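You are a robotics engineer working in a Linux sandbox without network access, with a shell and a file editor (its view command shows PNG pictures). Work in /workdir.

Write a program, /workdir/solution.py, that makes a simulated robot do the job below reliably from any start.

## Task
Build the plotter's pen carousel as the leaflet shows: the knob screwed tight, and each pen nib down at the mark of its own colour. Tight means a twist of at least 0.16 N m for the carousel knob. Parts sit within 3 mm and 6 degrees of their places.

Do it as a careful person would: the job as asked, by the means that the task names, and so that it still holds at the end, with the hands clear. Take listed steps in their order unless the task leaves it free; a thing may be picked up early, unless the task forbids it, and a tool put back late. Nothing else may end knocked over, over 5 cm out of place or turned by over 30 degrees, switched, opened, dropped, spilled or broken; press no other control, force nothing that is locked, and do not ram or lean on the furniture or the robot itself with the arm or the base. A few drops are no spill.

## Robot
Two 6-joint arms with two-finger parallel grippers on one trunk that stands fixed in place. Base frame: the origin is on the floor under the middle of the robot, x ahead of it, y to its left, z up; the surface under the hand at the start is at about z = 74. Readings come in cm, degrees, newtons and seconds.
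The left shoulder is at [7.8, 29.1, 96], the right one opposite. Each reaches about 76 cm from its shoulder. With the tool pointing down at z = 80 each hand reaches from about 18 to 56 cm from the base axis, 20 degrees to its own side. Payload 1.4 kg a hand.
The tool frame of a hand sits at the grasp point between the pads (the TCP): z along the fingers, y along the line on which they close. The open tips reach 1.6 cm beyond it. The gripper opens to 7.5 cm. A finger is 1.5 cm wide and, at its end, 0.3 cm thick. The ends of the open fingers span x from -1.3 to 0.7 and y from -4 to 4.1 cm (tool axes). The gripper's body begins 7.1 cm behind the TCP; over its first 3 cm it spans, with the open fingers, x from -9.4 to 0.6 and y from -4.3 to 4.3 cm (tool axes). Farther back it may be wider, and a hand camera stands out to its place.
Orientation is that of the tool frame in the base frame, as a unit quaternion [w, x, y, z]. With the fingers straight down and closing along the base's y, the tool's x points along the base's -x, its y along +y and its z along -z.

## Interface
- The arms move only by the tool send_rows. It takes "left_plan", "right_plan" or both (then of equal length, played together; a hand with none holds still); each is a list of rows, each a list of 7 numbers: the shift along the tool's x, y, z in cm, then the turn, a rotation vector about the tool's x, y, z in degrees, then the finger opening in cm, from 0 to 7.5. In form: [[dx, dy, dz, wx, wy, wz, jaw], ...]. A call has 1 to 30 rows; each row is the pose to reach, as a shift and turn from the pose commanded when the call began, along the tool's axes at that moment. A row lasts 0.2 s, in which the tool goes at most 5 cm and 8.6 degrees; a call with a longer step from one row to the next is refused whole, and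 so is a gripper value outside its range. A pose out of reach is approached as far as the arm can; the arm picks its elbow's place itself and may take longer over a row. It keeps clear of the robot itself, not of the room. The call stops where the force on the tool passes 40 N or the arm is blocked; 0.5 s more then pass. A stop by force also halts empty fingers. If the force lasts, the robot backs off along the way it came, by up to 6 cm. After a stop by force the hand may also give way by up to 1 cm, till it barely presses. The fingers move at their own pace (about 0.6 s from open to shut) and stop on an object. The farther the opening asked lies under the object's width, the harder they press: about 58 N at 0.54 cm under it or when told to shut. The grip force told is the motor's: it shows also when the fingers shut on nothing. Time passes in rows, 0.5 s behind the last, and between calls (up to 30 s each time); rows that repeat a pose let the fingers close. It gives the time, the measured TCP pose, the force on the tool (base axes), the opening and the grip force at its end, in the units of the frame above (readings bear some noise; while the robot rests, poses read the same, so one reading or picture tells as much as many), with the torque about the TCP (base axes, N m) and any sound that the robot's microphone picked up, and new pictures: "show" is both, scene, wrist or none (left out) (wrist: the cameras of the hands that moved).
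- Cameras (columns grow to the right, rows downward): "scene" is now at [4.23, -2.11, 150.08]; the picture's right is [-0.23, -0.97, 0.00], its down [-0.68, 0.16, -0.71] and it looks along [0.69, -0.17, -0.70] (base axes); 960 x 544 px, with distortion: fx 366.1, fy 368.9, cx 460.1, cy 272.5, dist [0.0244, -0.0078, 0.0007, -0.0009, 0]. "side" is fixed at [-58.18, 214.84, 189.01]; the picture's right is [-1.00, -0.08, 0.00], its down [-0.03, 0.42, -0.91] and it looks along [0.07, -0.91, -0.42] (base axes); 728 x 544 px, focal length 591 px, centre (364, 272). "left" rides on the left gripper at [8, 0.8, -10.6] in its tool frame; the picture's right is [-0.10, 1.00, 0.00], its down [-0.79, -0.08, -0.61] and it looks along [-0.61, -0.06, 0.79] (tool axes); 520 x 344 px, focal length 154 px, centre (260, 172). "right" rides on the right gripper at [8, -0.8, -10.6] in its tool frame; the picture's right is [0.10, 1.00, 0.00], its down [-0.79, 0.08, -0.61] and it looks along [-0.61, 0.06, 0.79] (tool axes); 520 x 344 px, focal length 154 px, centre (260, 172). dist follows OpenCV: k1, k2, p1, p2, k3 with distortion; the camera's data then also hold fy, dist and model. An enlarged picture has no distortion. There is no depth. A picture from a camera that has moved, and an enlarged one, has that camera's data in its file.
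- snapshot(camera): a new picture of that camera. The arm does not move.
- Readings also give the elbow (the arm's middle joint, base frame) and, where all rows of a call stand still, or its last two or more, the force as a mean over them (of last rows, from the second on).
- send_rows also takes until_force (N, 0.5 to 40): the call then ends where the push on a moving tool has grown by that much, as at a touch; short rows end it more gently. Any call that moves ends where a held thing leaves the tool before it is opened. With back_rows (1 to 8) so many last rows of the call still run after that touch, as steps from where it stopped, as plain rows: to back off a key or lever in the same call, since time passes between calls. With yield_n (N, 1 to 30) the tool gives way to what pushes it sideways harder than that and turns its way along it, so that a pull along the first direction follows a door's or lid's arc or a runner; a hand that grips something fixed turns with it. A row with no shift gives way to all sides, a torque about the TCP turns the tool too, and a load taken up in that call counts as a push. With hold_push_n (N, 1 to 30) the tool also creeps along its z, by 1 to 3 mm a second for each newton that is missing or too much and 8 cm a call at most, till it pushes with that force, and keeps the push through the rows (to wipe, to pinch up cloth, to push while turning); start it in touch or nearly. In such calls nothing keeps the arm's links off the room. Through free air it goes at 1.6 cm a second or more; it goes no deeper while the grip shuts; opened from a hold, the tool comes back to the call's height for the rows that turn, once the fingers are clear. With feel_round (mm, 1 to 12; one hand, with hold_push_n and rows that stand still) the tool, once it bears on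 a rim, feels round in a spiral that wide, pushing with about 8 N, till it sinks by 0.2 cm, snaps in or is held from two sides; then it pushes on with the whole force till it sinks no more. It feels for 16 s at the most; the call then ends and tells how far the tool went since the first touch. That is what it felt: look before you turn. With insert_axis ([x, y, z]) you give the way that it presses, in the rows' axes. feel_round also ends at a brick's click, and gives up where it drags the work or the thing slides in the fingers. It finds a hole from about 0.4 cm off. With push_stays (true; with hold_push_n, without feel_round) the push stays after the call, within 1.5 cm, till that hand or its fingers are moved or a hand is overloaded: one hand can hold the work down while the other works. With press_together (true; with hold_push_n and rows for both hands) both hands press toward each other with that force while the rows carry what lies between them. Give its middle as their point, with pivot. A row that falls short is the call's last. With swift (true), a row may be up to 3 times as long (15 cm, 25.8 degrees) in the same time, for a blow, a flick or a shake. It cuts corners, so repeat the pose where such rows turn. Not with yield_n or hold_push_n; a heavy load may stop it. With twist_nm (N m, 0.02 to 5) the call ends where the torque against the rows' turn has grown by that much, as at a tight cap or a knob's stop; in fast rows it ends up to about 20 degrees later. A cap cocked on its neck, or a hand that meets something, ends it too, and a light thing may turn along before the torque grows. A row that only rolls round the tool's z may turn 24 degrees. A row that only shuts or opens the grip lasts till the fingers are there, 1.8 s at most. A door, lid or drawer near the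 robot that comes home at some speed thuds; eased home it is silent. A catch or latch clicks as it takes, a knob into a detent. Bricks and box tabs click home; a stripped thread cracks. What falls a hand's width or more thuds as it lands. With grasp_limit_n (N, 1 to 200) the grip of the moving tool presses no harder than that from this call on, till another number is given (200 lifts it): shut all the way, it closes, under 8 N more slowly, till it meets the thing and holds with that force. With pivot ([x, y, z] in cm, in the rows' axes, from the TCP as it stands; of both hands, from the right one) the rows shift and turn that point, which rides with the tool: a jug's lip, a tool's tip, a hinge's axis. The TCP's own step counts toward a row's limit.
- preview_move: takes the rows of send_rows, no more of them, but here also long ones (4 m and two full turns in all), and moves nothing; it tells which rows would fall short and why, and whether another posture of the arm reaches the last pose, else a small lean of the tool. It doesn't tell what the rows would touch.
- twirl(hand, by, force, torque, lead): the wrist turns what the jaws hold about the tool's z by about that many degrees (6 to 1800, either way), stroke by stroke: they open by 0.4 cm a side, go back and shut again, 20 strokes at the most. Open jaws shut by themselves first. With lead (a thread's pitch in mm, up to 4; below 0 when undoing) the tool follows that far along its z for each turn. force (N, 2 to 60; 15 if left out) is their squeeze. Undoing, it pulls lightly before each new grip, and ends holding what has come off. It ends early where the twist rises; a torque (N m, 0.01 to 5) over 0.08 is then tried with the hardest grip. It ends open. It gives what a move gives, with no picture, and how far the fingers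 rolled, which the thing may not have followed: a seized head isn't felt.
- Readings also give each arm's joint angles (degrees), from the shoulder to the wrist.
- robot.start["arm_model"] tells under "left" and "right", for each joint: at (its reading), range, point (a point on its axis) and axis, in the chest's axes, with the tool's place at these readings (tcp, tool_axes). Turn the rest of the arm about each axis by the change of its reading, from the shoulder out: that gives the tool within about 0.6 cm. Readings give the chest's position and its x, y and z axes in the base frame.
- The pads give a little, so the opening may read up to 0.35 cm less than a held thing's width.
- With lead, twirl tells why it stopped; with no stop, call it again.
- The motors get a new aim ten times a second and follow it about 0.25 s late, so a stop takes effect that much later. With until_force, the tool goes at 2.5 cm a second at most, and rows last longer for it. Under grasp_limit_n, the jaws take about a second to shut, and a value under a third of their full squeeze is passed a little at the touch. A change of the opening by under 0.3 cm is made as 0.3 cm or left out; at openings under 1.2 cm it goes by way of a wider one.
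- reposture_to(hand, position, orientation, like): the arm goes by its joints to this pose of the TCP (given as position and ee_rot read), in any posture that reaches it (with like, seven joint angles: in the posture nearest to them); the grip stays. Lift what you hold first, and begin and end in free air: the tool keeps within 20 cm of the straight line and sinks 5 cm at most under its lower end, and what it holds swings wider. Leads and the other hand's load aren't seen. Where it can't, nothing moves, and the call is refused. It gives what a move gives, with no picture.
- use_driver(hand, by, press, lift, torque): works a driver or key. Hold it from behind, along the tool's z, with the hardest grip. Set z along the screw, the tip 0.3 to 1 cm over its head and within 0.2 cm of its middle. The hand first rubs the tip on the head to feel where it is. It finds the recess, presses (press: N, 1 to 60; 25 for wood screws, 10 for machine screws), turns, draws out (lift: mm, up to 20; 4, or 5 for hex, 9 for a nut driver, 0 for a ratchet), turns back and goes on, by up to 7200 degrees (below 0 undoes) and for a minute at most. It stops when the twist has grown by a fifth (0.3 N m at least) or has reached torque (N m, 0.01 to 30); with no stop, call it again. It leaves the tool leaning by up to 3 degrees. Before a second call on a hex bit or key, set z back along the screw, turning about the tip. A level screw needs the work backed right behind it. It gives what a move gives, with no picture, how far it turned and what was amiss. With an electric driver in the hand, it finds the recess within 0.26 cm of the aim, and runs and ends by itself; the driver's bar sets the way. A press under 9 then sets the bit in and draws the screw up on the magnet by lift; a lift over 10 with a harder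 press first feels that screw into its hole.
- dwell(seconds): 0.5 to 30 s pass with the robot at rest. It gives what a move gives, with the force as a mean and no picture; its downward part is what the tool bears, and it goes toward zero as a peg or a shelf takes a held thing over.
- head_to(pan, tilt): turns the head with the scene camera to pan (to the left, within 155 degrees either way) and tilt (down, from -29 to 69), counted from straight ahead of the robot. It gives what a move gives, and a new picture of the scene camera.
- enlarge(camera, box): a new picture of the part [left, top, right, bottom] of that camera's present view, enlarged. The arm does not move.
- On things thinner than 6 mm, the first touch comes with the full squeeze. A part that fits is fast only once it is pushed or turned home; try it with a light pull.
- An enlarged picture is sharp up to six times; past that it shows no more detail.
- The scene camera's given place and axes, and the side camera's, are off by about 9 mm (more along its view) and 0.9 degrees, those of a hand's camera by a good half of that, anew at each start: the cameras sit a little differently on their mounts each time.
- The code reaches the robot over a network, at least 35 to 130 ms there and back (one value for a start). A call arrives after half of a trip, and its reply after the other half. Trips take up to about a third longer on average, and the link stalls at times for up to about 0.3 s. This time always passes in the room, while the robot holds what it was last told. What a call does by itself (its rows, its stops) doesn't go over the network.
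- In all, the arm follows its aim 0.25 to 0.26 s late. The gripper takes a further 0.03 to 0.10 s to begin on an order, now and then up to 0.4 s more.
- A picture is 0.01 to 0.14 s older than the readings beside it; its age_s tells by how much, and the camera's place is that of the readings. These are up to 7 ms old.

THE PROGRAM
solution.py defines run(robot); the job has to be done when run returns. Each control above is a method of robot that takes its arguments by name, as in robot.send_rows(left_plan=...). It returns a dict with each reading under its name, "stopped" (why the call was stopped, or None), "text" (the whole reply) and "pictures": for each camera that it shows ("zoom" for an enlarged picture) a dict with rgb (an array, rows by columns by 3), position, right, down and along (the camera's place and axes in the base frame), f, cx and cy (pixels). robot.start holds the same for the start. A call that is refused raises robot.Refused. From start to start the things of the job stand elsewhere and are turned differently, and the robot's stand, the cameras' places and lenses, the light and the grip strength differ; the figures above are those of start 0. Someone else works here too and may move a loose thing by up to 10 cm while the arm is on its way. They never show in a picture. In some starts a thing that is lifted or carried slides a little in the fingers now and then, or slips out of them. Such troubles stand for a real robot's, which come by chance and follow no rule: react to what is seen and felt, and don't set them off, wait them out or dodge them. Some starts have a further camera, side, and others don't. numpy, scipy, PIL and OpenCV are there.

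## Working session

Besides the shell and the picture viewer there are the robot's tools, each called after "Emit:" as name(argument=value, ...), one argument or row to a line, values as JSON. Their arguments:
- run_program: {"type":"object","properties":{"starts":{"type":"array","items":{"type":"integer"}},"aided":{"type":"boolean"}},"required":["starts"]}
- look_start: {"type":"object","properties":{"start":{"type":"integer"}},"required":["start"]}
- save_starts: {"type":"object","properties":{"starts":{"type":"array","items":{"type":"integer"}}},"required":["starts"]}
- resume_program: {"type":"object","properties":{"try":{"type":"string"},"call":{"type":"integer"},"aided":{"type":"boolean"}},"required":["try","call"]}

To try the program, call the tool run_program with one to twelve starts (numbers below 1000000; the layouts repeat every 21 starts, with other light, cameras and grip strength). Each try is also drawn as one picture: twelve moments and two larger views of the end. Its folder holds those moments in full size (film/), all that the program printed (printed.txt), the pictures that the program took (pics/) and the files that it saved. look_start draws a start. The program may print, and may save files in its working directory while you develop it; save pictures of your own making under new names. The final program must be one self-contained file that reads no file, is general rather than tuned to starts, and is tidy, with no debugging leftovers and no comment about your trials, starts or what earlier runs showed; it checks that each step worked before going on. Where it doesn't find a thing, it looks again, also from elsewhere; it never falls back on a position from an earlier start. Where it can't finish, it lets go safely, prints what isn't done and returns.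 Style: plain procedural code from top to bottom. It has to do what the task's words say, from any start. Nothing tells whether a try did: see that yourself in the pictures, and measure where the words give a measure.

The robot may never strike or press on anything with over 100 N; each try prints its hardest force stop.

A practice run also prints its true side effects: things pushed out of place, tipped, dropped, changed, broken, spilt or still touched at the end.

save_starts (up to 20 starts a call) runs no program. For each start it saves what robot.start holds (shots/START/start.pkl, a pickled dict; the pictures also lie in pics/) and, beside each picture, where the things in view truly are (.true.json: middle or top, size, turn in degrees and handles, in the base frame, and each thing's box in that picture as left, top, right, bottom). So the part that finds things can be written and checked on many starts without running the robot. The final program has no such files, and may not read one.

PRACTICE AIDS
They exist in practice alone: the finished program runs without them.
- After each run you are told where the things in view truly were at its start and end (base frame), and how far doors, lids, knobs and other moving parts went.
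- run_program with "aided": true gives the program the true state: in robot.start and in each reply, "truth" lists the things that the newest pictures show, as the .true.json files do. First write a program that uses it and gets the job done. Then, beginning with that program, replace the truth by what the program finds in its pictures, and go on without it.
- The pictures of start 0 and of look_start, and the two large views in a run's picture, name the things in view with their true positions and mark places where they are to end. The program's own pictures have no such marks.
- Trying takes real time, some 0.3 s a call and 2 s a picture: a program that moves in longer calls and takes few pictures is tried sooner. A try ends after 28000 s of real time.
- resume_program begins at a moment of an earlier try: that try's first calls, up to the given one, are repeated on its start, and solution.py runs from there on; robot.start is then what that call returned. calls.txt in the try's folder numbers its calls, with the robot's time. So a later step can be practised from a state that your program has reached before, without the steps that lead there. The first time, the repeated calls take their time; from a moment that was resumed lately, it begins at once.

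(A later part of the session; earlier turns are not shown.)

```bash
cd /workdir && cat src/a_geometry.py
```

```text
"""Builds the pen carousel: base, spacer tube, guide disc, knob, eight pens.

Every part is located by fitting its known outline to the edges in a picture.
The head camera finds the parts; the hand cameras guide each grasp and each
insertion, because the arms' own readings are too coarse for that.
Lengths are in cm, angles in degrees, poses are 4 x 4 matrices.
"""
import cv2
import numpy as np
from numpy.linalg import inv, norm
from scipy.spatial.transform import Rotation

TABLE = 74.0
UP = np.array([0.0, 0.0, 1.0])
HANDS = ("left", "right")
SIDE = {"left": 1, "right": -1}
KNOB_TORQUE = .24   # N m; tight is 0.16
TRIES = 6           # for each step

# The marks on the base, anticlockwise from above, and the leaflet's pen order.
MARKS = ("black", "red", "orange", "yellow", "green", "blue", "purple", "pink")
PENS = ("red", "black", "yellow", "orange", "blue", "green", "pink", "purple")
STEPS = ("base", "tube", "disc", "knob") + PENS
TINT = {"red": (1, .26, .26), "orange": (1, .52, .17), "yellow": (1, .84, .24),
        "green": (.49, 1, .55), "blue": (.3, .54, 1), "purple": (.73, .49, 1),
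        "pink": (1, .63, .76)}


# ---------------------------------------------------------------- geometry

def turn(vector):
    return Rotation.from_rotvec(np.asarray(vector, float), degrees=True).as_matrix()


def turn_vector(rotation):
    return Rotation.from_matrix(rotation).as_rotvec(degrees=True)


def spin(angle):
    return turn([0, 0, angle])


def swing(source, target):
    """The smallest rotation that takes one unit vector to another."""
    axis = np.cross(source, target)
    return turn(axis / (norm(axis) + 1e-12) * between(source, target))


def between(a, b):
    return np.degrees(np.arctan2(norm(np.cross(a, b)), np.dot(a, b)))


def bearing(vector):
    return np.degrees(np.arctan2(vector[1], vector[0]))


def polar(radius, angle):
    return radius * np.array([np.cos(np.radians(angle)), np.sin(np.radians(angle))])


def pose(rotation=np.eye(3), position=(0, 0, 0)):
    result = np.eye(4)
    result[:3, :3], result[:3, 3] = rotation, position
    return result


def shift(vector):
    return pose(position=vector)


def rise(height):
    return shift([0, 0, height])


def about(rotation, point):
    return pose(rotation, point - rotation @ point)


def apply(transform, points):
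    return np.asarray(points, float) @ transform[:3, :3].T + transform[:3, 3]


def blend(start, end, share):
    vector = turn_vector(start[:3, :3].T @ end[:3, :3])
    return pose(start[:3, :3] @ turn(share * vector),
                start[:3, 3] + share * (end[:3, 3] - start[:3, 3]))


def gap(start, end):
    """Distance and angle between two poses."""
    return norm(end[:3, 3] - start[:3, 3]), norm(turn_vector(start[:3, :3].T @ end[:3, :3]))


# ------------------------------------------------------------------ shapes
# A shape has edges (points with their directions), round walls and bevelled rims
# that show only in outline, and upright prisms (solids less holes) that hide things.

def ring(radius, z, at=(0, 0), start=0, end=360):
    count = max(5, int((end - start) / 360 * (8 + 14 * radius)))
    angle = np.radians(start + (end - start) * (np.arange(count) + .5) / count)
    cos, sin, zero = np.cos(angle), np.sin(angle), np.zeros(count)
    return np.stack([at[0] + radius * cos, at[1] + radius * sin, z + zero, -sin, cos, zero], 1)


def line(start, end, density=3):
    way = np.subtract(end, start)
    count = max(3, int(norm(way) * density))
    points = start + way * (np.arange(count)[:, None] + .5) / count
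    return np.hstack([points, np.tile(way / norm(way), (count, 1))])


def square(half, z, density=3):
    corners = [(half, half, z), (-half, half, z), (-half, -half, z), (half, -half, z)]
    return np.vstack([line(corners[i - 1], corners[i], density) for i in range(4)])


def flutes(z):
    corners = [(*polar(1.577 if i % 2 else 1.68, 15 * i), z) for i in range(24)]
    return np.vstack([line(corners[i - 1], corners[i]) for i in range(24)])


def rod(radius, low, high, at=(0, 0)):
    return (*at, radius, 0, low, high)


def block(half_x, half_y, low, high, at=(0, 0)):
    return (*at, half_x, half_y, low, high)


def shape(solids, holes=(), edges=(), walls=(), bevels=(), grip=0.0, width=0.0):
    solids = np.array(solids, float)
    hull = []
    for x, y, half_x, half_y, low, high in solids:
        if half_y:
            rim = [(a * half_x, b * half_y) for a in (-1, 1) for b in (-1, 1)]
        else:
            rim = [polar(half_x, angle) for angle in range(0, 360, 30)]
        hull += [(x + a, y + b, z) for a, b in rim for z in (low, high)]
    return {"solids": solids, "holes": np.array(holes, float).reshape(-1, 6),
            "edges": np.vstack([np.zeros((0, 6)), *edges]), "walls": walls, "bevels": bevels,
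            "hull": np.array(hull), "middle": np.array([0, 0, solids[:, 5].max() / 2]),
            "grip": grip, "width": width}


def mark_angle(colour):
    return -67.5 + 45 * MARKS.index(colour)


def base_edges():
    edges = [square(1, 1.4), square(1, 5.56), ring(.305, 7.28)]
    edges += [line((x, y, 1.4), (x, y, 5.56)) for x in (-1, 1) for y in (-1, 1)]
    for colour, cup in zip(MARKS, CUPS):
        ends = mark_angle(colour) - 14.4, mark_angle(colour) + 14.4
        edges += [ring(.943, 2.48, cup), ring(.646, 2.48, cup), ring(.943, 1.4, cup)]
        edges += [ring(radius, z, (0, 0), *ends)
                  for radius, z in ((5.5, 1.4), (6.67, 1.4), (6.8, 1.265), (6.8, .155))]
        edges += [line((*polar(5.5, end), 1.4), (*polar(6.67, end), 1.4)) for end in ends]
    return edges


def finger_edges():
    """The outline of the two open fingertips, in the tool's frame."""
    inner = np.array([(.55, 3.75, 1.55), (-.55, 3.75, 1.55), (-1.49, 3.75, .56), (-2.55, 3.75, -.9)])
    pairs = [*zip(inner, inner[1:]), (np.array([.55, 4.02, 1.55]), np.array([.57, 4.34, -.4]))]
    return [line(a * (1, side, 1), b * (1, side, 1), 7) for a, b in pairs for side in (-1, 1)]


CUPS = [polar(4.4, mark_angle(colour)) for colour in MARKS]
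SHAPES = {
    "base": shape(
        [rod(6.8, 0, 1.4), block(1, 1, 1.4, 5.7), rod(.385, 5.7, 7.25)]
        + [rod(.943, 1.4, 2.48, cup) for cup in CUPS],
        edges=base_edges(),
        walls=[(cup, .943, 1.4, .943, 2.48) for cup in CUPS] + [((0, 0), .385, 6.1, .385, 7.1)],
        grip=4.4, width=2.0),
    "tube": shape(
        [rod(1.8, .08, 2.72), rod(1.7, 0, 2.8)], [rod(1.5, 0, 2.8)],
        [ring(radius, z) for radius, depth in ((1.8, .08), (1.72, 0), (1.55, 0), (1.474, .08))
         for z in (depth, 2.8 - depth)],
        [((0, 0), 1.8, .1, 1.8, 2.7)], grip=1.9, width=3.6),
    "disc": shape(
        [rod(5.5, 0, .6), rod(1.8, .6, 1.8)],
        [block(1.025, 1.025, 0, 1.8)] + [rod(.66, 0, .6, cup) for cup in CUPS],
        [ring(5.5, .6), ring(5.5, 0), ring(1.8, 1.8), ring(1.8, .6), square(1.025, 1.8, 6)]
        + [ring(.66, z, cup) for cup in CUPS for z in (0, .6)],
        [((0, 0), 1.8, .6, 1.8, 1.8)], grip=1.65, width=3.6),
    "knob": shape(
        [rod(1.035, .09, 1.1), rod(.94, 0, .1), rod(1.58, 1.15, 2.32), rod(1.5, 1.07, 2.4)],
        [rod(.43, 0, 2.4), rod(.49, -.1, .1), rod(.49, 2.3, 2.5)],
        [ring(1.5, 2.4), ring(.514, 2.4), ring(.433, 2.31), ring(1.54, 1.07), ring(1.035, .99),
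         ring(.945, 0), ring(.514, 0), ring(.433, .08)],
        [((0, 0), 1.65, 1.2, 1.65, 2.25), ((0, 0), 1.035, .1, 1.035, .95)],
        [(flutes(2.31), 1), (flutes(1.17), -1), (ring(1.035, .08), -1)], grip=1.9, width=3.1),
    "pen": shape(
        [rod(.2, 0, .8), rod(.582, .8, 4.23), rod(.61, 4.23, 6.55), rod(.83, 3.33, 3.64)], (),
        [ring(.54, 6.6), ring(.61, 4.23), ring(.83, 3.64), ring(.83, 3.33), ring(.582, .8)],
        [((0, 0), .61, 4.3, .61, 6.45), ((0, 0), .582, 3.7, .582, 4.1), ((0, 0), .582, .9, .582, 3.2)],
        [(ring(.61, 6.55), 1)], grip=5.6, width=1.2),
    "fingers": shape([rod(.1, 0, .1)], edges=finger_edges()),
    "rack": shape([block(2, 9.3, .8, 5.2), block(9.5, 10, 0, .8, (6.5, 0))]),
}


def shape_of(name):
    return SHAPES["pen" if name in PENS else name.split()[-1]]


def flanks(wall, eye):
    """The two lines along which a round wall turns away from the eye."""
    at, radius_low, low, radius_high, high = wall
    toward = eye[:2] - at
    radius = radius_low + (radius_high - radius_low) * (eye[2] - low) / (high - low)
    spread = np.degrees(np.arccos(np.clip(radius / (norm(toward) + 1e-9), -1, 1)))
    return [line((*(at + polar(radius_low, angle)), low), (*(at + polar(radius_high, angle)), high), 5)
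            for angle in (bearing(toward) - spread, bearing(toward) + spread)]


def in_outline(bevel, eye):
    """The points of a rim at which either its wall or its bevel, but not both, faces the eye."""
    rim, upward = bevel
    toward = eye - rim[:, :3]
    facing = (toward[:, :2] * rim[:, :2]).sum(1) / norm(rim[:, :2], axis=1)
    return rim[(facing > 0) != (facing + upward * toward[:, 2] > 0)]


def passage(prisms, points, eye, grow):
    """Where the lines from the points (0) to the eye (1) enter and leave each prism."""
    way = (eye - points + 1e-9)[:, None]
    start = points[:, None, :2] - prisms[:, :2]
    half = prisms[:, 2:4] + grow
    levels = (prisms[:, 4:] + (-grow, grow) - points[:, None, 2:]) / way[..., 2:]
    a, b = (way[..., :2] ** 2).sum(2), (start * way[..., :2]).sum(2)
    root = np.sqrt(np.maximum(b * b - a * ((start ** 2).sum(2) - half[:, 0] ** 2), 0))
    faces = np.stack([(-half - start) / way[..., :2], (half - start) / way[..., :2]])
    is_round = prisms[:, 3] == 0
    enter = np.where(is_round, (-b - root) / a, faces.min(0).max(2))
    leave = np.where(is_round, (-b + root) / a, faces.max(0).min(2))
    return np.maximum(enter, levels.min(2)).clip(0), np.minimum(leave, levels.max(2)).clip(None, 1)


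def hidden_by(name, place, points, eye, grow):
    """Which of the points the named thing hides from the eye."""
    local = inv(place)
    points, eye, form = apply(local, points), apply(local, eye), shape_of(name)
    enter, leave = passage(form["solids"], points, eye, grow)
    hole_enter, hole_leave = passage(form["holes"], points, eye, .03)
    through = (hole_enter[:, None] <= enter[..., None]) & (hole_leave[:, None] >= leave[..., None])
    return ((leave > enter) & ~through.any(2)).any(1)


def distance_to(name, place, points):
    """Distance from each point to the named thing."""
    solids = shape_of(name)["solids"]
    local = apply(inv(place), points)[..., None, :]
    across = np.abs(local[..., :2] - solids[:, :2])
    flat = np.where(solids[:, 3] == 0, (norm(across, axis=-1) - solids[:, 2]).clip(0),
                    norm((across - solids[:, 2:4]).clip(0), axis=-1))
    above = np.maximum(solids[:, 4] - local[..., 2], local[..., 2] - solids[:, 5]).clip(0)
    return np.hypot(flat, above).min(-1)


def middle(name, place):
    return apply(place, shape_of(name)["middle"])


def hull(name, place):
    return apply(place, shape_of(name)["hull"])
```

```bash
cd /workdir && cat src/b_vision.py
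```

```text
# ------------------------------------------------------- fitting to pictures
# A scene maps the names of things to their poses.

def prepare(shot, view):
    """A picture with its camera's pose, ready for fitting."""
    rgb = shot["rgb"].astype(np.float32)
    return {"rgb": cv2.GaussianBlur(rgb, (0, 0), .7), "view": view, "f": shot["f"],
            "centre": np.array([shot["cx"], shot["cy"]]), "size": np.array(rgb.shape[1::-1]),
            "free": np.ones(rgb.shape[:2], np.uint8), "grain": {}}


def project(picture, points):
    local = apply(inv(picture["view"]), points)
    return picture["centre"] + picture["f"] * local[..., :2] / local[..., 2:].clip(.5)


def ray(picture, pixel):
    way = picture["view"][:3, :3] @ [*((pixel - picture["centre"]) / picture["f"]), 1]
    return way / norm(way)


def sample(image, pixels):
    pixels = np.atleast_2d(pixels - .5).astype(np.float32)
    grid = pixels.reshape(len(pixels), -1, 2)
    values = cv2.remap(image, grid[..., 0], grid[..., 1], cv2.INTER_LINEAR,
                       borderMode=cv2.BORDER_REPLICATE)
    return values.reshape(pixels.shape[:-1] + image.shape[2:])


def paint_out(mask, pixels, value, margin=0):
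    outline = cv2.convexHull(pixels.clip(-5000, 5000).astype(np.int32))
    cv2.fillConvexPoly(mask, outline, value)
    if margin:
        cv2.polylines(mask, [outline], True, value, 2 * margin)


def grain(picture, scale):
    """The edges' directions, as cosine and sine of the double angle, at a reduced scale."""
    if scale not in picture["grain"]:
        image = cv2.resize(picture["rgb"], None, fx=1 / scale, fy=1 / scale,
                           interpolation=cv2.INTER_AREA)
        image = cv2.GaussianBlur(image, (0, 0), 1.2)
        dx, dy = (cv2.Sobel(image, cv2.CV_32F, *order) / 8 for order in ((1, 0), (0, 1)))
        xx, yy, xy = (dx * dx).sum(2), (dy * dy).sum(2), (dx * dy).sum(2)
        picture["grain"][scale] = np.dstack([xx - yy, 2 * xy]) / (xx + yy + 12)[..., None]
    return picture["grain"][scale]


def doubled(normals):
    return np.stack([normals[:, 0] ** 2 - normals[:, 1] ** 2, 2 * normals[:, 0] * normals[:, 1]], 1)


def visible_edges(picture, scene, names):
    """Points on the edges of the named things that show, with pixels and pixel normals."""
    eye, edges = picture["view"][:3, 3], []
    for name in names:
        form, place = shape_of(name), scene[name]
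        local_eye = apply(inv(place), eye)
        local = np.vstack([form["edges"], *(in_outline(bevel, local_eye) for bevel in form["bevels"]),
                           *(flank for wall in form["walls"] for flank in flanks(wall, local_eye))])
        edges.append(np.hstack([apply(place, local[:, :3]), local[:, 3:] @ place[:3, :3].T]))
    edges = np.vstack(edges)
    pixels = project(picture, edges[:, :3])
    edges = edges[((pixels > 3) & (pixels < picture["size"] - 3)).all(1)]
    for name, place in scene.items():
        edges = edges[~hidden_by(name, place, edges[:, :3], eye, -.03 if name in names else .03)]
    pixels = project(picture, edges[:, :3])
    shown = picture["free"][pixels[:, 1].astype(int), pixels[:, 0].astype(int)] > 0
    edges, pixels = edges[shown], pixels[shown]
    along = project(picture, edges[:, :3] + .01 * edges[:, 3:]) - pixels
    along /= norm(along, axis=1, keepdims=True) + 1e-12
    return edges[:, :3], pixels, np.stack([-along[:, 1], along[:, 0]], 1)


def nearest_edges(picture, pixels, normals, spread):
    """How far along each normal the likeliest edge lies, and how clear it is."""
    steps = np.arange(-3 * spread - 1, 3 * spread + 1.01, .5)
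    lines = pixels[:, None] + normals[:, None] * steps[:, None]
    along = (normals[:, ::-1] * (-1, 1))[:, None]
    profile = sum(sample(picture["rgb"], lines + side * along) for side in (-1.5, 0, 1.5)) / 3
    slope, steps = norm(profile[:, 2:] - profile[:, :-2], axis=2), steps[2:-2]
    before, here, after = slope[:, :-2], slope[:, 1:-1], slope[:, 2:]
    merit = (here >= after) * (here > before) * here / (here + 12) * np.exp(-.5 * (steps / spread) ** 2)
    best = np.arange(len(pixels)), merit.argmax(1)
    before, here, after = before[best], here[best], after[best]
    vertex = .5 * (before - after) / np.minimum(before - 2 * here + after, -1e-6)
    offsets = steps[best[1]] + .5 * vertex.clip(-.5, .5)
    direction = sample(grain(picture, 1), pixels + normals * offsets[:, None])
    parallel = (direction * doubled(normals)).sum(1) / (norm(direction, axis=1) + 1e-6)
    return offsets, (merit[best] > 0) * here ** 2 / (here ** 2 + 40) * parallel.clip(0)


def moved(scene, names, change):
    return {name: change @ place if name in names else place for name, place in scene.items()}


def refine(picture, scene, names, spread, slack):
    """The move of the named things that lays their edges on the picture's, and its score.

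    Slack is how far they may plausibly have turned and shifted."""
    pivot, change = middle(names[0], scene[names[0]]), np.eye(4)
    axes, prior = picture["view"][:3, :3], np.repeat(slack, 3) ** -2.0
    for spread in np.geomspace(spread, 1, 6).tolist() + [1]:
        points, pixels, normals = visible_edges(picture, moved(scene, names, change), names)
        if len(points) < 15:
            return change, 0.0
        offsets, clarity = nearest_edges(picture, pixels, normals, spread)
        local, centre = apply(inv(picture["view"]), points), apply(change, pivot)
        inward = -(normals * local[:, :2]).sum(1) / local[:, 2]
        pull = np.column_stack([normals, inward]) * picture["f"] / local[:, 2:] @ axes.T
        effect = np.hstack([np.radians(np.cross(points - centre, pull)), pull])
        so_far, step = np.hstack([turn_vector(change[:3, :3]), centre - pivot]), np.zeros(6)
        for _ in range(5):
            misses = offsets - effect @ step
            weights = clarity / (1 + (misses / (.7 * spread)) ** 2) ** 2 / spread ** 2
            step = np.linalg.solve(effect.T @ (effect * weights[:, None]) + np.diag(prior),
                                   effect.T @ (weights * offsets) - prior * so_far)
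        change = shift(step[3:]) @ about(turn(step[:3]), centre) @ change
    matched = normals.T @ (normals * (clarity * np.exp(-.5 * misses ** 2))[:, None])
    return change, np.sqrt(abs(np.linalg.det(matched)) / np.linalg.det(normals.T @ normals + 5 * np.eye(2)))


def slide(picture, scene, names, reach, scale):
    """The shift across the view, up to reach, at which the outline matches best, and its score."""
    points, pixels, normals = visible_edges(picture, scene, names)
    if len(points) < 15:
        return np.eye(4), 0.0
    per_cm = picture["f"] / apply(inv(picture["view"]), points)[:, 2].mean() / scale
    span = int(reach * per_cm) + 1
    field = np.pad(grain(picture, scale), ((span, span + 1), (span, span + 1), (0, 0)))
    total = np.zeros((2 * span + 1, 2 * span + 1), np.float32)
    for (u, v), (a, b) in zip((pixels / scale).astype(int), doubled(normals).astype(np.float32)):
        window = field[v:v + 2 * span + 1, u:u + 2 * span + 1]
        total += a * window[..., 0] + b * window[..., 1]
    across = (np.array(cv2.minMaxLoc(total)[3]) - span) / per_cm
    return shift(picture["view"][:3, :2] @ across), total.max() / (len(points) + 30)


def locate(picture, scene, names, guesses, reach, slack):
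    """Tries each guessed move of the named things; gives the best fit and its score."""
    extent = np.ptp(project(picture, hull(names[0], scene[names[0]])), axis=0).max()
    scale = int(np.clip(round(extent / 110), 1, 4))
    rough = []
    for guess in guesses:
        across, score = slide(picture, moved(scene, names, guess), names, reach, scale)
        rough.append((score, across @ guess))
    fits = []
    for _, start in sorted(rough, key=lambda entry: -entry[0])[:3]:
        change, score = refine(picture, moved(scene, names, start), names, 2.5 * scale, slack)
        fits.append((change @ start, score))
    return max(fits, key=lambda fit: fit[1])


def polish(picture, scene, names, change, score):
    """Nudges a fit off edges that lie close beside the right ones, as long as that improves it."""
    for _ in range(3):
        point = middle(names[0], change @ scene[names[0]])
        way, (right, down) = point - picture["view"][:3, 3], picture["view"][:3, :2].T
        nudges = [shift(sign * step) for step in (.09 * right, .09 * down, .035 * way) for sign in (-1, 1)]
        nudges += [about(turn(angle * axis), point) for axis in (right, down) for angle in (-4, 4)]
        fits = [(nudge @ change, *refine(picture, moved(scene, names, nudge @ change), names, 1.5, (4, .6)))
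                for nudge in nudges]
        start, step, better = max(fits, key=lambda fit: fit[2])
        if better < score + .015:
            break
        change, score = step @ start, better
    return change, score


def likeness(rgb, grey, colour):
    """How much pixels look like a colour, from 0 to 1, given the table's grey."""
    rgb = rgb / grey
    brightest, dimmest = rgb.max(-1) + 1e-3, rgb.min(-1)
    if colour == "black":
        return ((.7 - brightest) / .25).clip(0, 1) * (brightest - dimmest < .1)
    if colour == "white":
        return ((dimmest - 1.12) / .2).clip(0, 1)
    miss = ((rgb / brightest[..., None] - TINT[colour]) ** 2).sum(-1)
    return np.exp(-miss / .035) * (brightest / .35).clip(0, 1)


def table_grey(picture):
    rgb = picture["rgb"][::4, ::4].reshape(-1, 3)
    plain = rgb[(rgb.min(1) > .8 * rgb.max(1)) & (rgb.min(1) > 75)]
    return np.median(plain, 0) if len(plain) > 50 else np.full(3, 140.0)


def colour_match(picture, points, colour):
    colours = sample(picture["rgb"], project(picture, points))
    return likeness(colours, table_grey(picture), colour).mean()


def marks_match(picture, place):
    """How well the base's coloured marks agree with a pose of it."""
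    return np.mean([colour_match(picture, apply(place, [(*polar(6.1, mark_angle(colour) + off), 1.4)
                                                        for off in (-7, 0, 7)]), colour)
                    for colour in MARKS])


def cap_match(picture, place, colour):
    return colour_match(picture, apply(place, [(0, 0, z) for z in np.linspace(4.7, 6, 6)]), colour)


def attitudes(name):
    """The ways in which a part may be standing, leaning or lying."""
    tilts = {"base": (), "disc": ((5, 6), (10, 10)), "tube": ((20, 8), (90, 16)),
             "knob": ((20, 6), (65, 16), (90, 16), (180, 1))}.get(name, ((90, 30),))
    leans = [np.eye(3)] + [turn([*polar(tilt, 360 * i / count), 0]) for tilt, count in tilts for i in range(count)]
    spins = np.arange(0, 45, 7.5) if name in ("base", "disc") else [0]
    return [lean @ spin(angle) for lean in leans for angle in spins]


def best_spin(picture, place):
    """The number of eighths of a turn that brings the base's marks into line."""
    return max(range(8), key=lambda i: marks_match(picture, place @ pose(spin(45 * i))))


def recognise(picture, scene, names, point):
    """The move that takes a part, with what sits on it, to its look-alike near a point, and its score."""
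    name = names[0]
    start = shift(point - shape_of(name)["middle"]) @ inv(scene[name])
    guesses = [about(attitude, point) for attitude in attitudes(name)]
    change, score = locate(picture, moved(scene, names, start), names, guesses,
                           4 if name == "base" else 3, (10, 1.5))
    place = change @ start @ scene[name]
    if name == "base":
        place = place @ pose(spin(45 * best_spin(picture, place)))
        score *= marks_match(picture, place) > .3
    elif name == "disc":
        place = max((place, place @ pose(spin(45))),
                    key=lambda p: refine(picture, {**scene, name: p}, names, 1, (1, .1))[1])
    elif name == "tube" and place[2, 2] < 0:
        place = place @ about(turn([180, 0, 0]), SHAPES["tube"]["middle"])
    elif name in PENS:
        score *= cap_match(picture, place, name) > .3
    change = place @ inv(scene[name])
    return refine(picture, moved(scene, names, change), names, 2, (10, 1.5))[0] @ change, score


def at_level(picture, pixel, z):
    eye, way = picture["view"][:3, 3], ray(picture, pixel)
    return eye + way * (z - eye[2]) / min(way[2], -.05)


def blobs(image, size):
    """How much each pixel is the middle of a bright spot of that size."""
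    dy, dx = np.gradient(cv2.GaussianBlur(image.astype(np.float32), (0, 0), size))
    (yy, xy), xx = np.gradient(dy), np.gradient(dx, axis=1)
    return -(xx + yy) / 2 - np.hypot((xx - yy) / 2, xy)


def candidates(picture, scene, name, area):
    """The pixels within an area that look most like a part, best first."""
    rgb, grey = picture["rgb"], table_grey(picture)
    per_cm = picture["f"] / norm(at_level(picture, picture["size"] / 2, TABLE) - picture["view"][:3, 3])
    size = per_cm * {"base": 4.5, "disc": 3.5, "tube": 1, "knob": 1.1}.get(name, .7)
    light = np.log(rgb / grey + .1)
    if name == "base":
        heat = np.prod([cv2.GaussianBlur(likeness(rgb, grey, colour), (0, 0), size)
                        for colour in ("red", "yellow", "green", "blue")], 0)
    elif name in TINT:
        heat = blobs(likeness(rgb, grey, name), size)
    else:
        heat = blobs(light.max(2) + light.min(2) if name == "knob" else -light.max(2), size)
    weight = np.zeros(heat.shape, np.float32)
    paint_out(weight, project(picture, area), 1)
    for other, place in scene.items():
        if "rack" not in other:
            paint_out(weight, project(picture, hull(other, place)), .1, int(.5 * per_cm))
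    heat = heat * weight * picture["free"]
    for _ in range(14 if name == "tube" else 6):
        _, peak, _, pixel = cv2.minMaxLoc(heat)
        if peak <= 0:
            return
        yield np.array(pixel) + .5
        cv2.circle(heat, pixel, int(2.5 * per_cm + size), 0, -1)
```

```bash
cd /workdir && cat src/c_robot.py
```

```text
# --------------------------------------------------------------- the robot

state = {}      # the robot, its lenses, the head's view and its last overview
readings = {}   # the robot's newest readings
arms = {}       # for each hand: its calibration, its jaw and what it holds
scene = {}      # where each thing is
seated = []     # the base and the parts that sit on it

PAD = np.array([0, 0, .9])      # the point between the fingertips that takes a part
FINGER = [(.55, 1.55, .3), (-.55, 1.55, .3), (-1.5, .6, .4), (.6, -.4, .6), (-2.6, -.9, .6),
          (.6, -3.4, 1.9), (-5.6, -3.5, .6), (.6, -6, 2.8), (-9.4, -5.4, 1), (-9.4, -7, 2.8)]


def call(control, **arguments):
    reply = getattr(state["robot"], control)(**arguments)
    readings.update(reply)
    follow_hands()
    return reply


def follow_hands():
    for hand, arm in arms.items():
        if arm["held"]:
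            scene[arm["held"]] = tool_pose(hand) @ arm["hold"]


def read_pose(hand):
    w, x, y, z = readings[hand + "_ee_rot"]
    return pose(Rotation.from_quat([x, y, z, w]).as_matrix(), readings[hand + "_position"])


def tool_pose(hand):
    """Where the tool is: its reading, with the error that its camera has shown."""
    return shift(arms[hand]["offset"]) @ read_pose(hand) @ pose(arms[hand]["twist"])


def as_read(hand, goal):
    return shift(-arms[hand]["offset"]) @ goal @ pose(arms[hand]["twist"].T)


def correct_tool(hand, change):
    true, read = change @ tool_pose(hand), read_pose(hand)
    arms[hand].update(offset=true[:3, 3] - read[:3, 3], twist=read[:3, :3].T @ true[:3, :3])
    follow_hands()


def pointing(heading, pitch):
    """A tool that points down, its fingertips pitched toward the heading."""
    return spin(heading) @ turn([0, 180 - pitch, 0])


def from_shoulder(hand, point):
    return point[:2] - np.array([6, 30 * SIDE[hand]])


def outward(hand, point):
    return bearing(from_shoulder(hand, point))


def aside(hand, goal):
    """How far the tool is turned away from the arm's own direction."""
    return abs((bearing(goal[:3, 1]) - 90 - outward(hand, goal[:3, 3]) + 180) % 360 - 180)


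def reachable(hand, goal):
    """Whether the arm's joints can take a pose with some travel to spare."""
    goal = as_read(hand, goal)
    wrist = apply(goal, (-4.4, 0, -16.63)) - (6, 30 * SIDE[hand], 96)
    local = spin(-bearing(wrist)) @ goal[:3, :3]
    pitch = np.degrees(np.arctan2(local[0, 2], local[2, 2])) % 360
    local = turn([0, -pitch, 0]) @ local
    sway = np.degrees(np.arctan2(-local[1, 2], local[2, 2]))
    roll = bearing((turn([-sway, 0, 0]) @ local)[:, 0])
    up, out = np.array([wrist[2], norm(wrist[:2]) - 2]) - polar(7.4, pitch)
    span = np.hypot(up, out)
    bend = np.degrees(np.arccos(np.clip((span ** 2 - 26.4 ** 2 - 25.22 ** 2) / (2 * 26.4 * 25.22), -1, 1)))
    shoulder = bearing((up, out)) - bearing((26.4, 0) + polar(25.22, bend))
    flex = pitch - shoulder - bend - 13.76
    return span < 50.4 and bend < 155 and shoulder > -80 and max(abs(flex), abs(sway), abs(roll) - 30) < 83


def within_reach(hand, goal):
    """A pose on the way, drawn toward the shoulder as far as the arm needs."""
    inward = -np.array([*polar(1, outward(hand, goal[:3, 3])), 0])
    options = (shift(inward * step) @ goal for step in range(9))
    return next((option for option in options if reachable(hand, option)), goal)


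def finger_points(jaw, sides=(-1, 1)):
    return np.array([(x, side * (jaw / 2 + out), z)
                     for side in sides for x, z, thick in FINGER for out in (0, thick)])


def camera_points(hand):
    """The corners of the hand's camera and points on its stalk, in the tool's frame."""
    cube = [(a, b, c - 1.25) for a in (-1.25, 0, 1.25) for b in (-1.25, 1.25) for c in (-1.25, 1.25)]
    cube = apply(arms[hand]["mount"], cube)
    return np.vstack([cube, np.linspace((-1.4, 0, -12), cube.mean(0), 7)])


def clearance(points, ignore):
    """The least distance of the points from the things on the table and the tote to their left."""
    room = np.full(points.shape[:-1], 99.0)
    for name, place in scene.items():
        if name not in ignore:
            room = np.minimum(room, distance_to(name, place, points))
    if "left rack" in scene:
        beside = scene["left rack"][1, 3] + 15 - points[..., 1]
        room = np.minimum(room, np.maximum(beside, points[..., 2] - TABLE - 7))
    return room.min(-1)


def room_for(hand, goal, jaw, ignore):
    """The room round the fingers and the camera with the tool at a pose."""
    fingers, camera = apply(goal, finger_points(jaw)), apply(goal, camera_points(hand))
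    racks = [name for name in scene if "rack" in name]
    return min(clearance(fingers, ignore + racks) + .5, clearance(fingers + UP * 2, ignore) + .5,
               clearance(camera, ignore), camera[:, 2].min() - TABLE)


def glide(hand, goals, jaw=None, stride=3.0, **options):
    """Moves the tool through the poses, starting and ending gently; tells what stopped it."""
    arm, path, last = arms[hand], [], tool_pose(hand)
    arm["jaw"] = arm["jaw"] if jaw is None else jaw
    for goal in goals:
        distance, angle = gap(last, goal)
        count = int(np.ceil(max(distance / stride, angle / 5.2)))
        path += [blend(last, goal, (1 - np.cos(np.pi * (i + 1) / count)) / 2) for i in range(count)]
        last = goal
    path, origin = path + [last], read_pose(hand)
    for first in range(0, len(path), 30):
        steps = [inv(origin) @ as_read(hand, place) for place in path[first:first + 30]]
        rows = [[*step[:3, 3].tolist(), *turn_vector(step[:3, :3]).tolist(), float(arm["jaw"])]
                for step in steps]
        reply = call("send_rows", **{hand + "_plan": rows}, **options)
        origin = origin @ steps[-1]
        if reply["stopped"] or gap(read_pose(hand), origin)[0] > 3.5:
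            return reply["stopped"] or "it fell short"
    return None


def move(hand, *goals, **options):
    stopped = glide(hand, goals, **options)
    if stopped:
        raise RuntimeError(f"the {hand} hand did not get there: {stopped}")


def settle(hand, goal, **options):
    """Moves the tool to a pose and takes up what the soft joints leave over."""
    for _ in range(3):
        move(hand, goal, **options)
        distance, angle = gap(tool_pose(hand), goal)
        if distance < .15 and angle < .7:
            return


def travel(hand, goal, jaw=None):
    """Moves the tool to a pose by the lowest way that clears everything."""
    start, arm = tool_pose(hand), arms[hand]
    body = [finger_points(7.5), finger_points(readings[hand + "_opening"]), camera_points(hand)]
    if arm["held"]:
        body.append(hull(arm["held"], arm["hold"]))
    for level in min(start[2, 3], goal[2, 3]) + np.arange(0, 20, 1.5):
        ends = [within_reach(hand, rise(level - end[2, 3]) @ end) if level > end[2, 3] else end
                for end in (start, goal)]
        swept = np.vstack([apply(blend(*ends, share), np.vstack(body)) for share in np.linspace(0, 1, 40)])
        if clearance(swept, [arm["held"]]) > 1.8 and swept[:, 2].min() > TABLE + 1.5:
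            break
    if level > start[2, 3]:
        move(hand, ends[0])
    move(hand, ends[1], goal, jaw=jaw)


def set_jaw(hand, jaw, **options):
    arms[hand]["jaw"] = jaw
    call("send_rows", **{hand + "_plan": [[0, 0, 0, 0, 0, 0, float(jaw)]] * 3}, **options)


def park(hand):
    goal = pose(pointing(55 * SIDE[hand], 10), (19, 51 * SIDE[hand], 100))
    if gap(tool_pose(hand), goal)[0] > 5:
        travel(hand, goal)


def make_way_for(hand):
    park("left" if hand == "right" else "right")


# ----------------------------------------------------------------- looking

def title(name):
    return name + " pen" if name in PENS else name


def camera_view(shot):
    axes = np.stack([shot["right"], shot["down"], shot["along"]], 1)
    return pose(Rotation.from_matrix(axes).as_matrix(), shot["position"])


def photograph(camera, points, margin):
    """An enlarged picture that holds the points, with a margin round them."""
    view = state["head"] if camera == "scene" else tool_pose(camera) @ arms[camera]["mount"]
    lens = dict(state["lenses"][camera], view=view)
    pixels, size = project(lens, points).clip(0, lens["size"]), lens["size"]
    spare = margin * lens["f"] / norm(points - view[:3, 3], axis=1).min()
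    half = size * np.clip(((np.ptp(pixels, axis=0) / 2 + spare) / size).max(), 1 / 12, .5)
    centre = ((pixels.min(0) + pixels.max(0)) / 2).clip(half, size - half)
    box = np.hstack([centre - half, centre + half]).round().astype(int).tolist()
    picture = prepare(call("enlarge", camera=camera, box=box)["pictures"]["zoom"], view)
    if camera != "scene":
        for side in (-1, 1):
            finger = apply(tool_pose(camera), finger_points(readings[camera + "_opening"], [side]))
            paint_out(picture["free"], project(picture, finger), 0, 3)
    return picture


def depth_guesses(picture, point, depths):
    way = point - picture["view"][:3, 3]
    return [shift(way / norm(way) * depth) for depth in depths]


def look_at(hand, names, reach, turns=((0, 0, 0),)):
    """The move of the named things to where a hand's camera sees them, and its score."""
    name, place = names[0], scene[names[0]]
    picture, point = photograph(hand, hull(name, place), reach + .3), middle(name, place)
    steps = int(min(reach, 2.5) / .8)
    spins = [turn(place[:3, 2] * angle) for angle in ((0, 10, -10) if name == "knob" else (0,))]
    guesses = [deeper @ about(turn(vector) @ spun, point) for vector in turns for spun in spins
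               for deeper in depth_guesses(picture, point, .8 * np.arange(-steps, steps + 1))]
    change, score = locate(picture, scene, names, guesses, reach, (4, reach))
    if .2 < score < .62:
        change, score = polish(picture, scene, names, change, score)
    if name in PENS:
        score *= cap_match(picture, change @ place, name) > .15
    elif name == "base" and reach > 2:
        score *= best_spin(picture, change @ place) == 0
    return change, score


def calibrate_camera(hand):
    """Finds from the fingertips how the hand's camera sits on its mount."""
    for x, y, heading in ((31, 18, -55), (31, 26, -80), (33, 30, 0)):
        travel(hand, pose(pointing(heading * SIDE[hand], 0), (x, y * SIDE[hand], TABLE + 13)), 7.5)
        fingers = {"fingers": tool_pose(hand)}
        picture = photograph(hand, apply(tool_pose(hand), SHAPES["fingers"]["edges"][:, :3]), 1.4)
        picture["free"][:] = 1
        guesses = depth_guesses(picture, tool_pose(hand)[:3, 3], np.arange(-1.75, 1.8, .25))
        change, score = locate(picture, fingers, ["fingers"], guesses, 1.5, (.3, .5))
        if score > .55:
            arms[hand].update(mount=inv(tool_pose(hand)) @ inv(change) @ picture["view"], calibrated=True)
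            return
    raise RuntimeError(f"the {hand} camera does not show its fingertips")


def reading_error(name, change):
    """A small sideways move of a thing at rest is put down to the arm's readings: the shift that undoes it."""
    away = (middle(name, change @ scene[name]) - middle(name, scene[name])) * (1, 1, 0)
    return shift(-away * (norm(away) < 3.5))


def sight_base(hand, reach):
    """Looks at the carousel, which stands level on the table, and corrects the hand's pose by it."""
    names = [name for name in seated if name in ("base", "disc")]
    change, score = look_at(hand, names, reach)
    if score < .5:
        wider = look_at(hand, names, 4, [(0, 0, yaw) for yaw in range(-18, 19, 6)])
        change, score = max((change, score), wider, key=lambda fit: fit[1])
    if score < .4:
        raise RuntimeError("the base is not where it was")
    seen = change @ scene["base"]
    level = rise(TABLE - seen[2, 3]) @ about(swing(seen[:3, 2], UP), seen[:3, 3])
    level = reading_error("base", level @ change) @ level
    scene.update(moved(scene, seated, level @ change))
    correct_tool(hand, level)


def sight_part(hand, name, reach):
    """Updates the place of a part, loose or held, from a hand's camera."""
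    change, score = look_at(hand, [name], reach)
    if score < .45:
        leans = [(*polar(tilt, angle), 0) for tilt in (9, 20) for angle in range(0, 360, 60)]
        wider = look_at(hand, [name], 2.2 if name in PENS else 3, [(0, 0, 0)] + leans)
        change, score = max((change, score), wider, key=lambda fit: fit[1])
    if score < .33:
        raise RuntimeError(f"the {title(name)} is not where it was")
    if arms[hand]["held"] == name:
        arms[hand]["hold"] = inv(tool_pose(hand)) @ change @ scene[name]
    elif reach > 2:
        error = reading_error(name, change)
        correct_tool(hand, error)
        change = error @ change
    scene[name] = change @ scene[name]


def view_carousel(hand):
    """Takes a hand to where its camera shows the whole carousel, and looks at it."""
    make_way_for(hand)
    if not arms[hand]["calibrated"]:
        calibrate_camera(hand)
    centre = scene["base"][:3, 3]
    heading, back = outward(hand, centre), max(4, norm(from_shoulder(hand, centre)) - 50)
    travel(hand, pose(pointing(heading, 25), (*(centre[:2] - polar(back, heading)), TABLE + 15)), 7.5)
    sight_base(hand, 3)


def resting(picture, name, place):
    """Slides a pose along the line of sight until the part rests on what is under it."""
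    lowest = hull(name, place)[:, 2].min()
    if name in PENS and place[2, 2] > .9:
        floor = TABLE + 1.9
    else:
        floor = TABLE if name == "base" else TABLE + .4
    way = middle(name, place) - picture["view"][:3, 3]
    place = shift(way * (floor - lowest) / way[2]) @ place
    if place[2, 2] > .995 and name != "disc" or name == "base":
        place = about(swing(place[:3, 2], UP), middle(name, place)) @ place
    return place


def search(camera, names):
    """Looks for the named parts all over a camera's view; gives those it did not find."""
    area = np.array([(20, -72, 76), (73, -72, 76), (73, 38, 76), (20, 38, 76)], float)
    overview, close_ups, missing = photograph(camera, area, 2), [], list(names)
    if camera == "scene":
        state["overview"] = overview
    for name in names:
        group = list(seated) if name == "base" else [name]
        known = {other: place for other, place in scene.items() if other not in missing + group}
        trial, best = {**known, **{part: scene.get(part, np.eye(4)) for part in group}}, (None, .33)
        for pixel in candidates(overview, known, name, area):
            point = at_level(overview, pixel, TABLE + (5.5 if name in PENS else 2))
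            fitting = [picture for picture in close_ups
                       if (abs(project(picture, point) / picture["size"] - .5) < (.36, .22)).all()]
            close_ups += [] if fitting else [photograph(camera, point[None], 9)]
            picture = (fitting or close_ups)[-1]
            change, score = recognise(picture, trial, group, point)
            if score > best[1]:
                best = resting(picture, name, change @ trial[name]), score
            if score > .48:
                break
        if best[0] is not None:
            if name == "base":
                scene.update(moved(scene, seated, best[0] @ inv(trial[name])))
            scene[name] = best[0]
            missing.remove(name)
    return missing


def survey(names):
    """Finds the named parts anew: with the head turned this way and that, then with the hands' cameras."""
    for hand in HANDS:
        park(hand)
    for pan, tilt in ((-12, 59), (-35, 55), (12, 55)):
        state["head"] = camera_view(call("head_to", pan=pan, tilt=tilt)["pictures"]["scene"])
        names = search("scene", names)
        if not names:
            return
    for hand, y in (("right", -12), ("right", -38), ("left", 10)):
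        if not arms[hand]["held"]:
            make_way_for(hand)
            point = np.array([34, y, TABLE + 24])
            travel(hand, pose(pointing(outward(hand, point), 38), point), 7.5)
            names = search(hand, names)
            if not names:
                return
    raise RuntimeError("not found: " + ", ".join(map(title, names)))


def place_racks():
    """Each rack, with its board behind it, lies under its row of four pens."""
    feet = np.array(sorted((scene[name][:3, 3] for name in PENS), key=lambda foot: foot[1]))
    for hand, row in (("right", feet[:4]), ("left", feet[4:])):
        scene[hand + " rack"] = pose(spin(bearing(row[-1] - row[0]) - 90), (*row.mean(0)[:2], TABLE))


def free_spot(wish, radius, ignore):
    """The point nearest to a wish at which the table is bare for a radius around."""
    picture = state["overview"]
    rgb = picture["rgb"] / table_grey(picture)
    bare = (rgb.min(2) > .8 * rgb.max(2)) & (rgb.min(2) > .55)
    patch = np.array([(*polar(share * radius, angle), 0) for share in (.3, .7, 1) for angle in range(0, 360, 15)])
    steps = sorted(((x, y) for x in range(-8, 9) for y in range(-14, 15)), key=lambda step: np.hypot(*step))
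    for step in steps:
        spot = np.array([*np.add(wish, step), TABLE])
        if (clearance(spot + patch, ignore) > 1
                and sample(bare.astype(np.float32), project(picture, spot + patch)).mean() > .85):
            return spot
    raise RuntimeError("no free room on the table")
```

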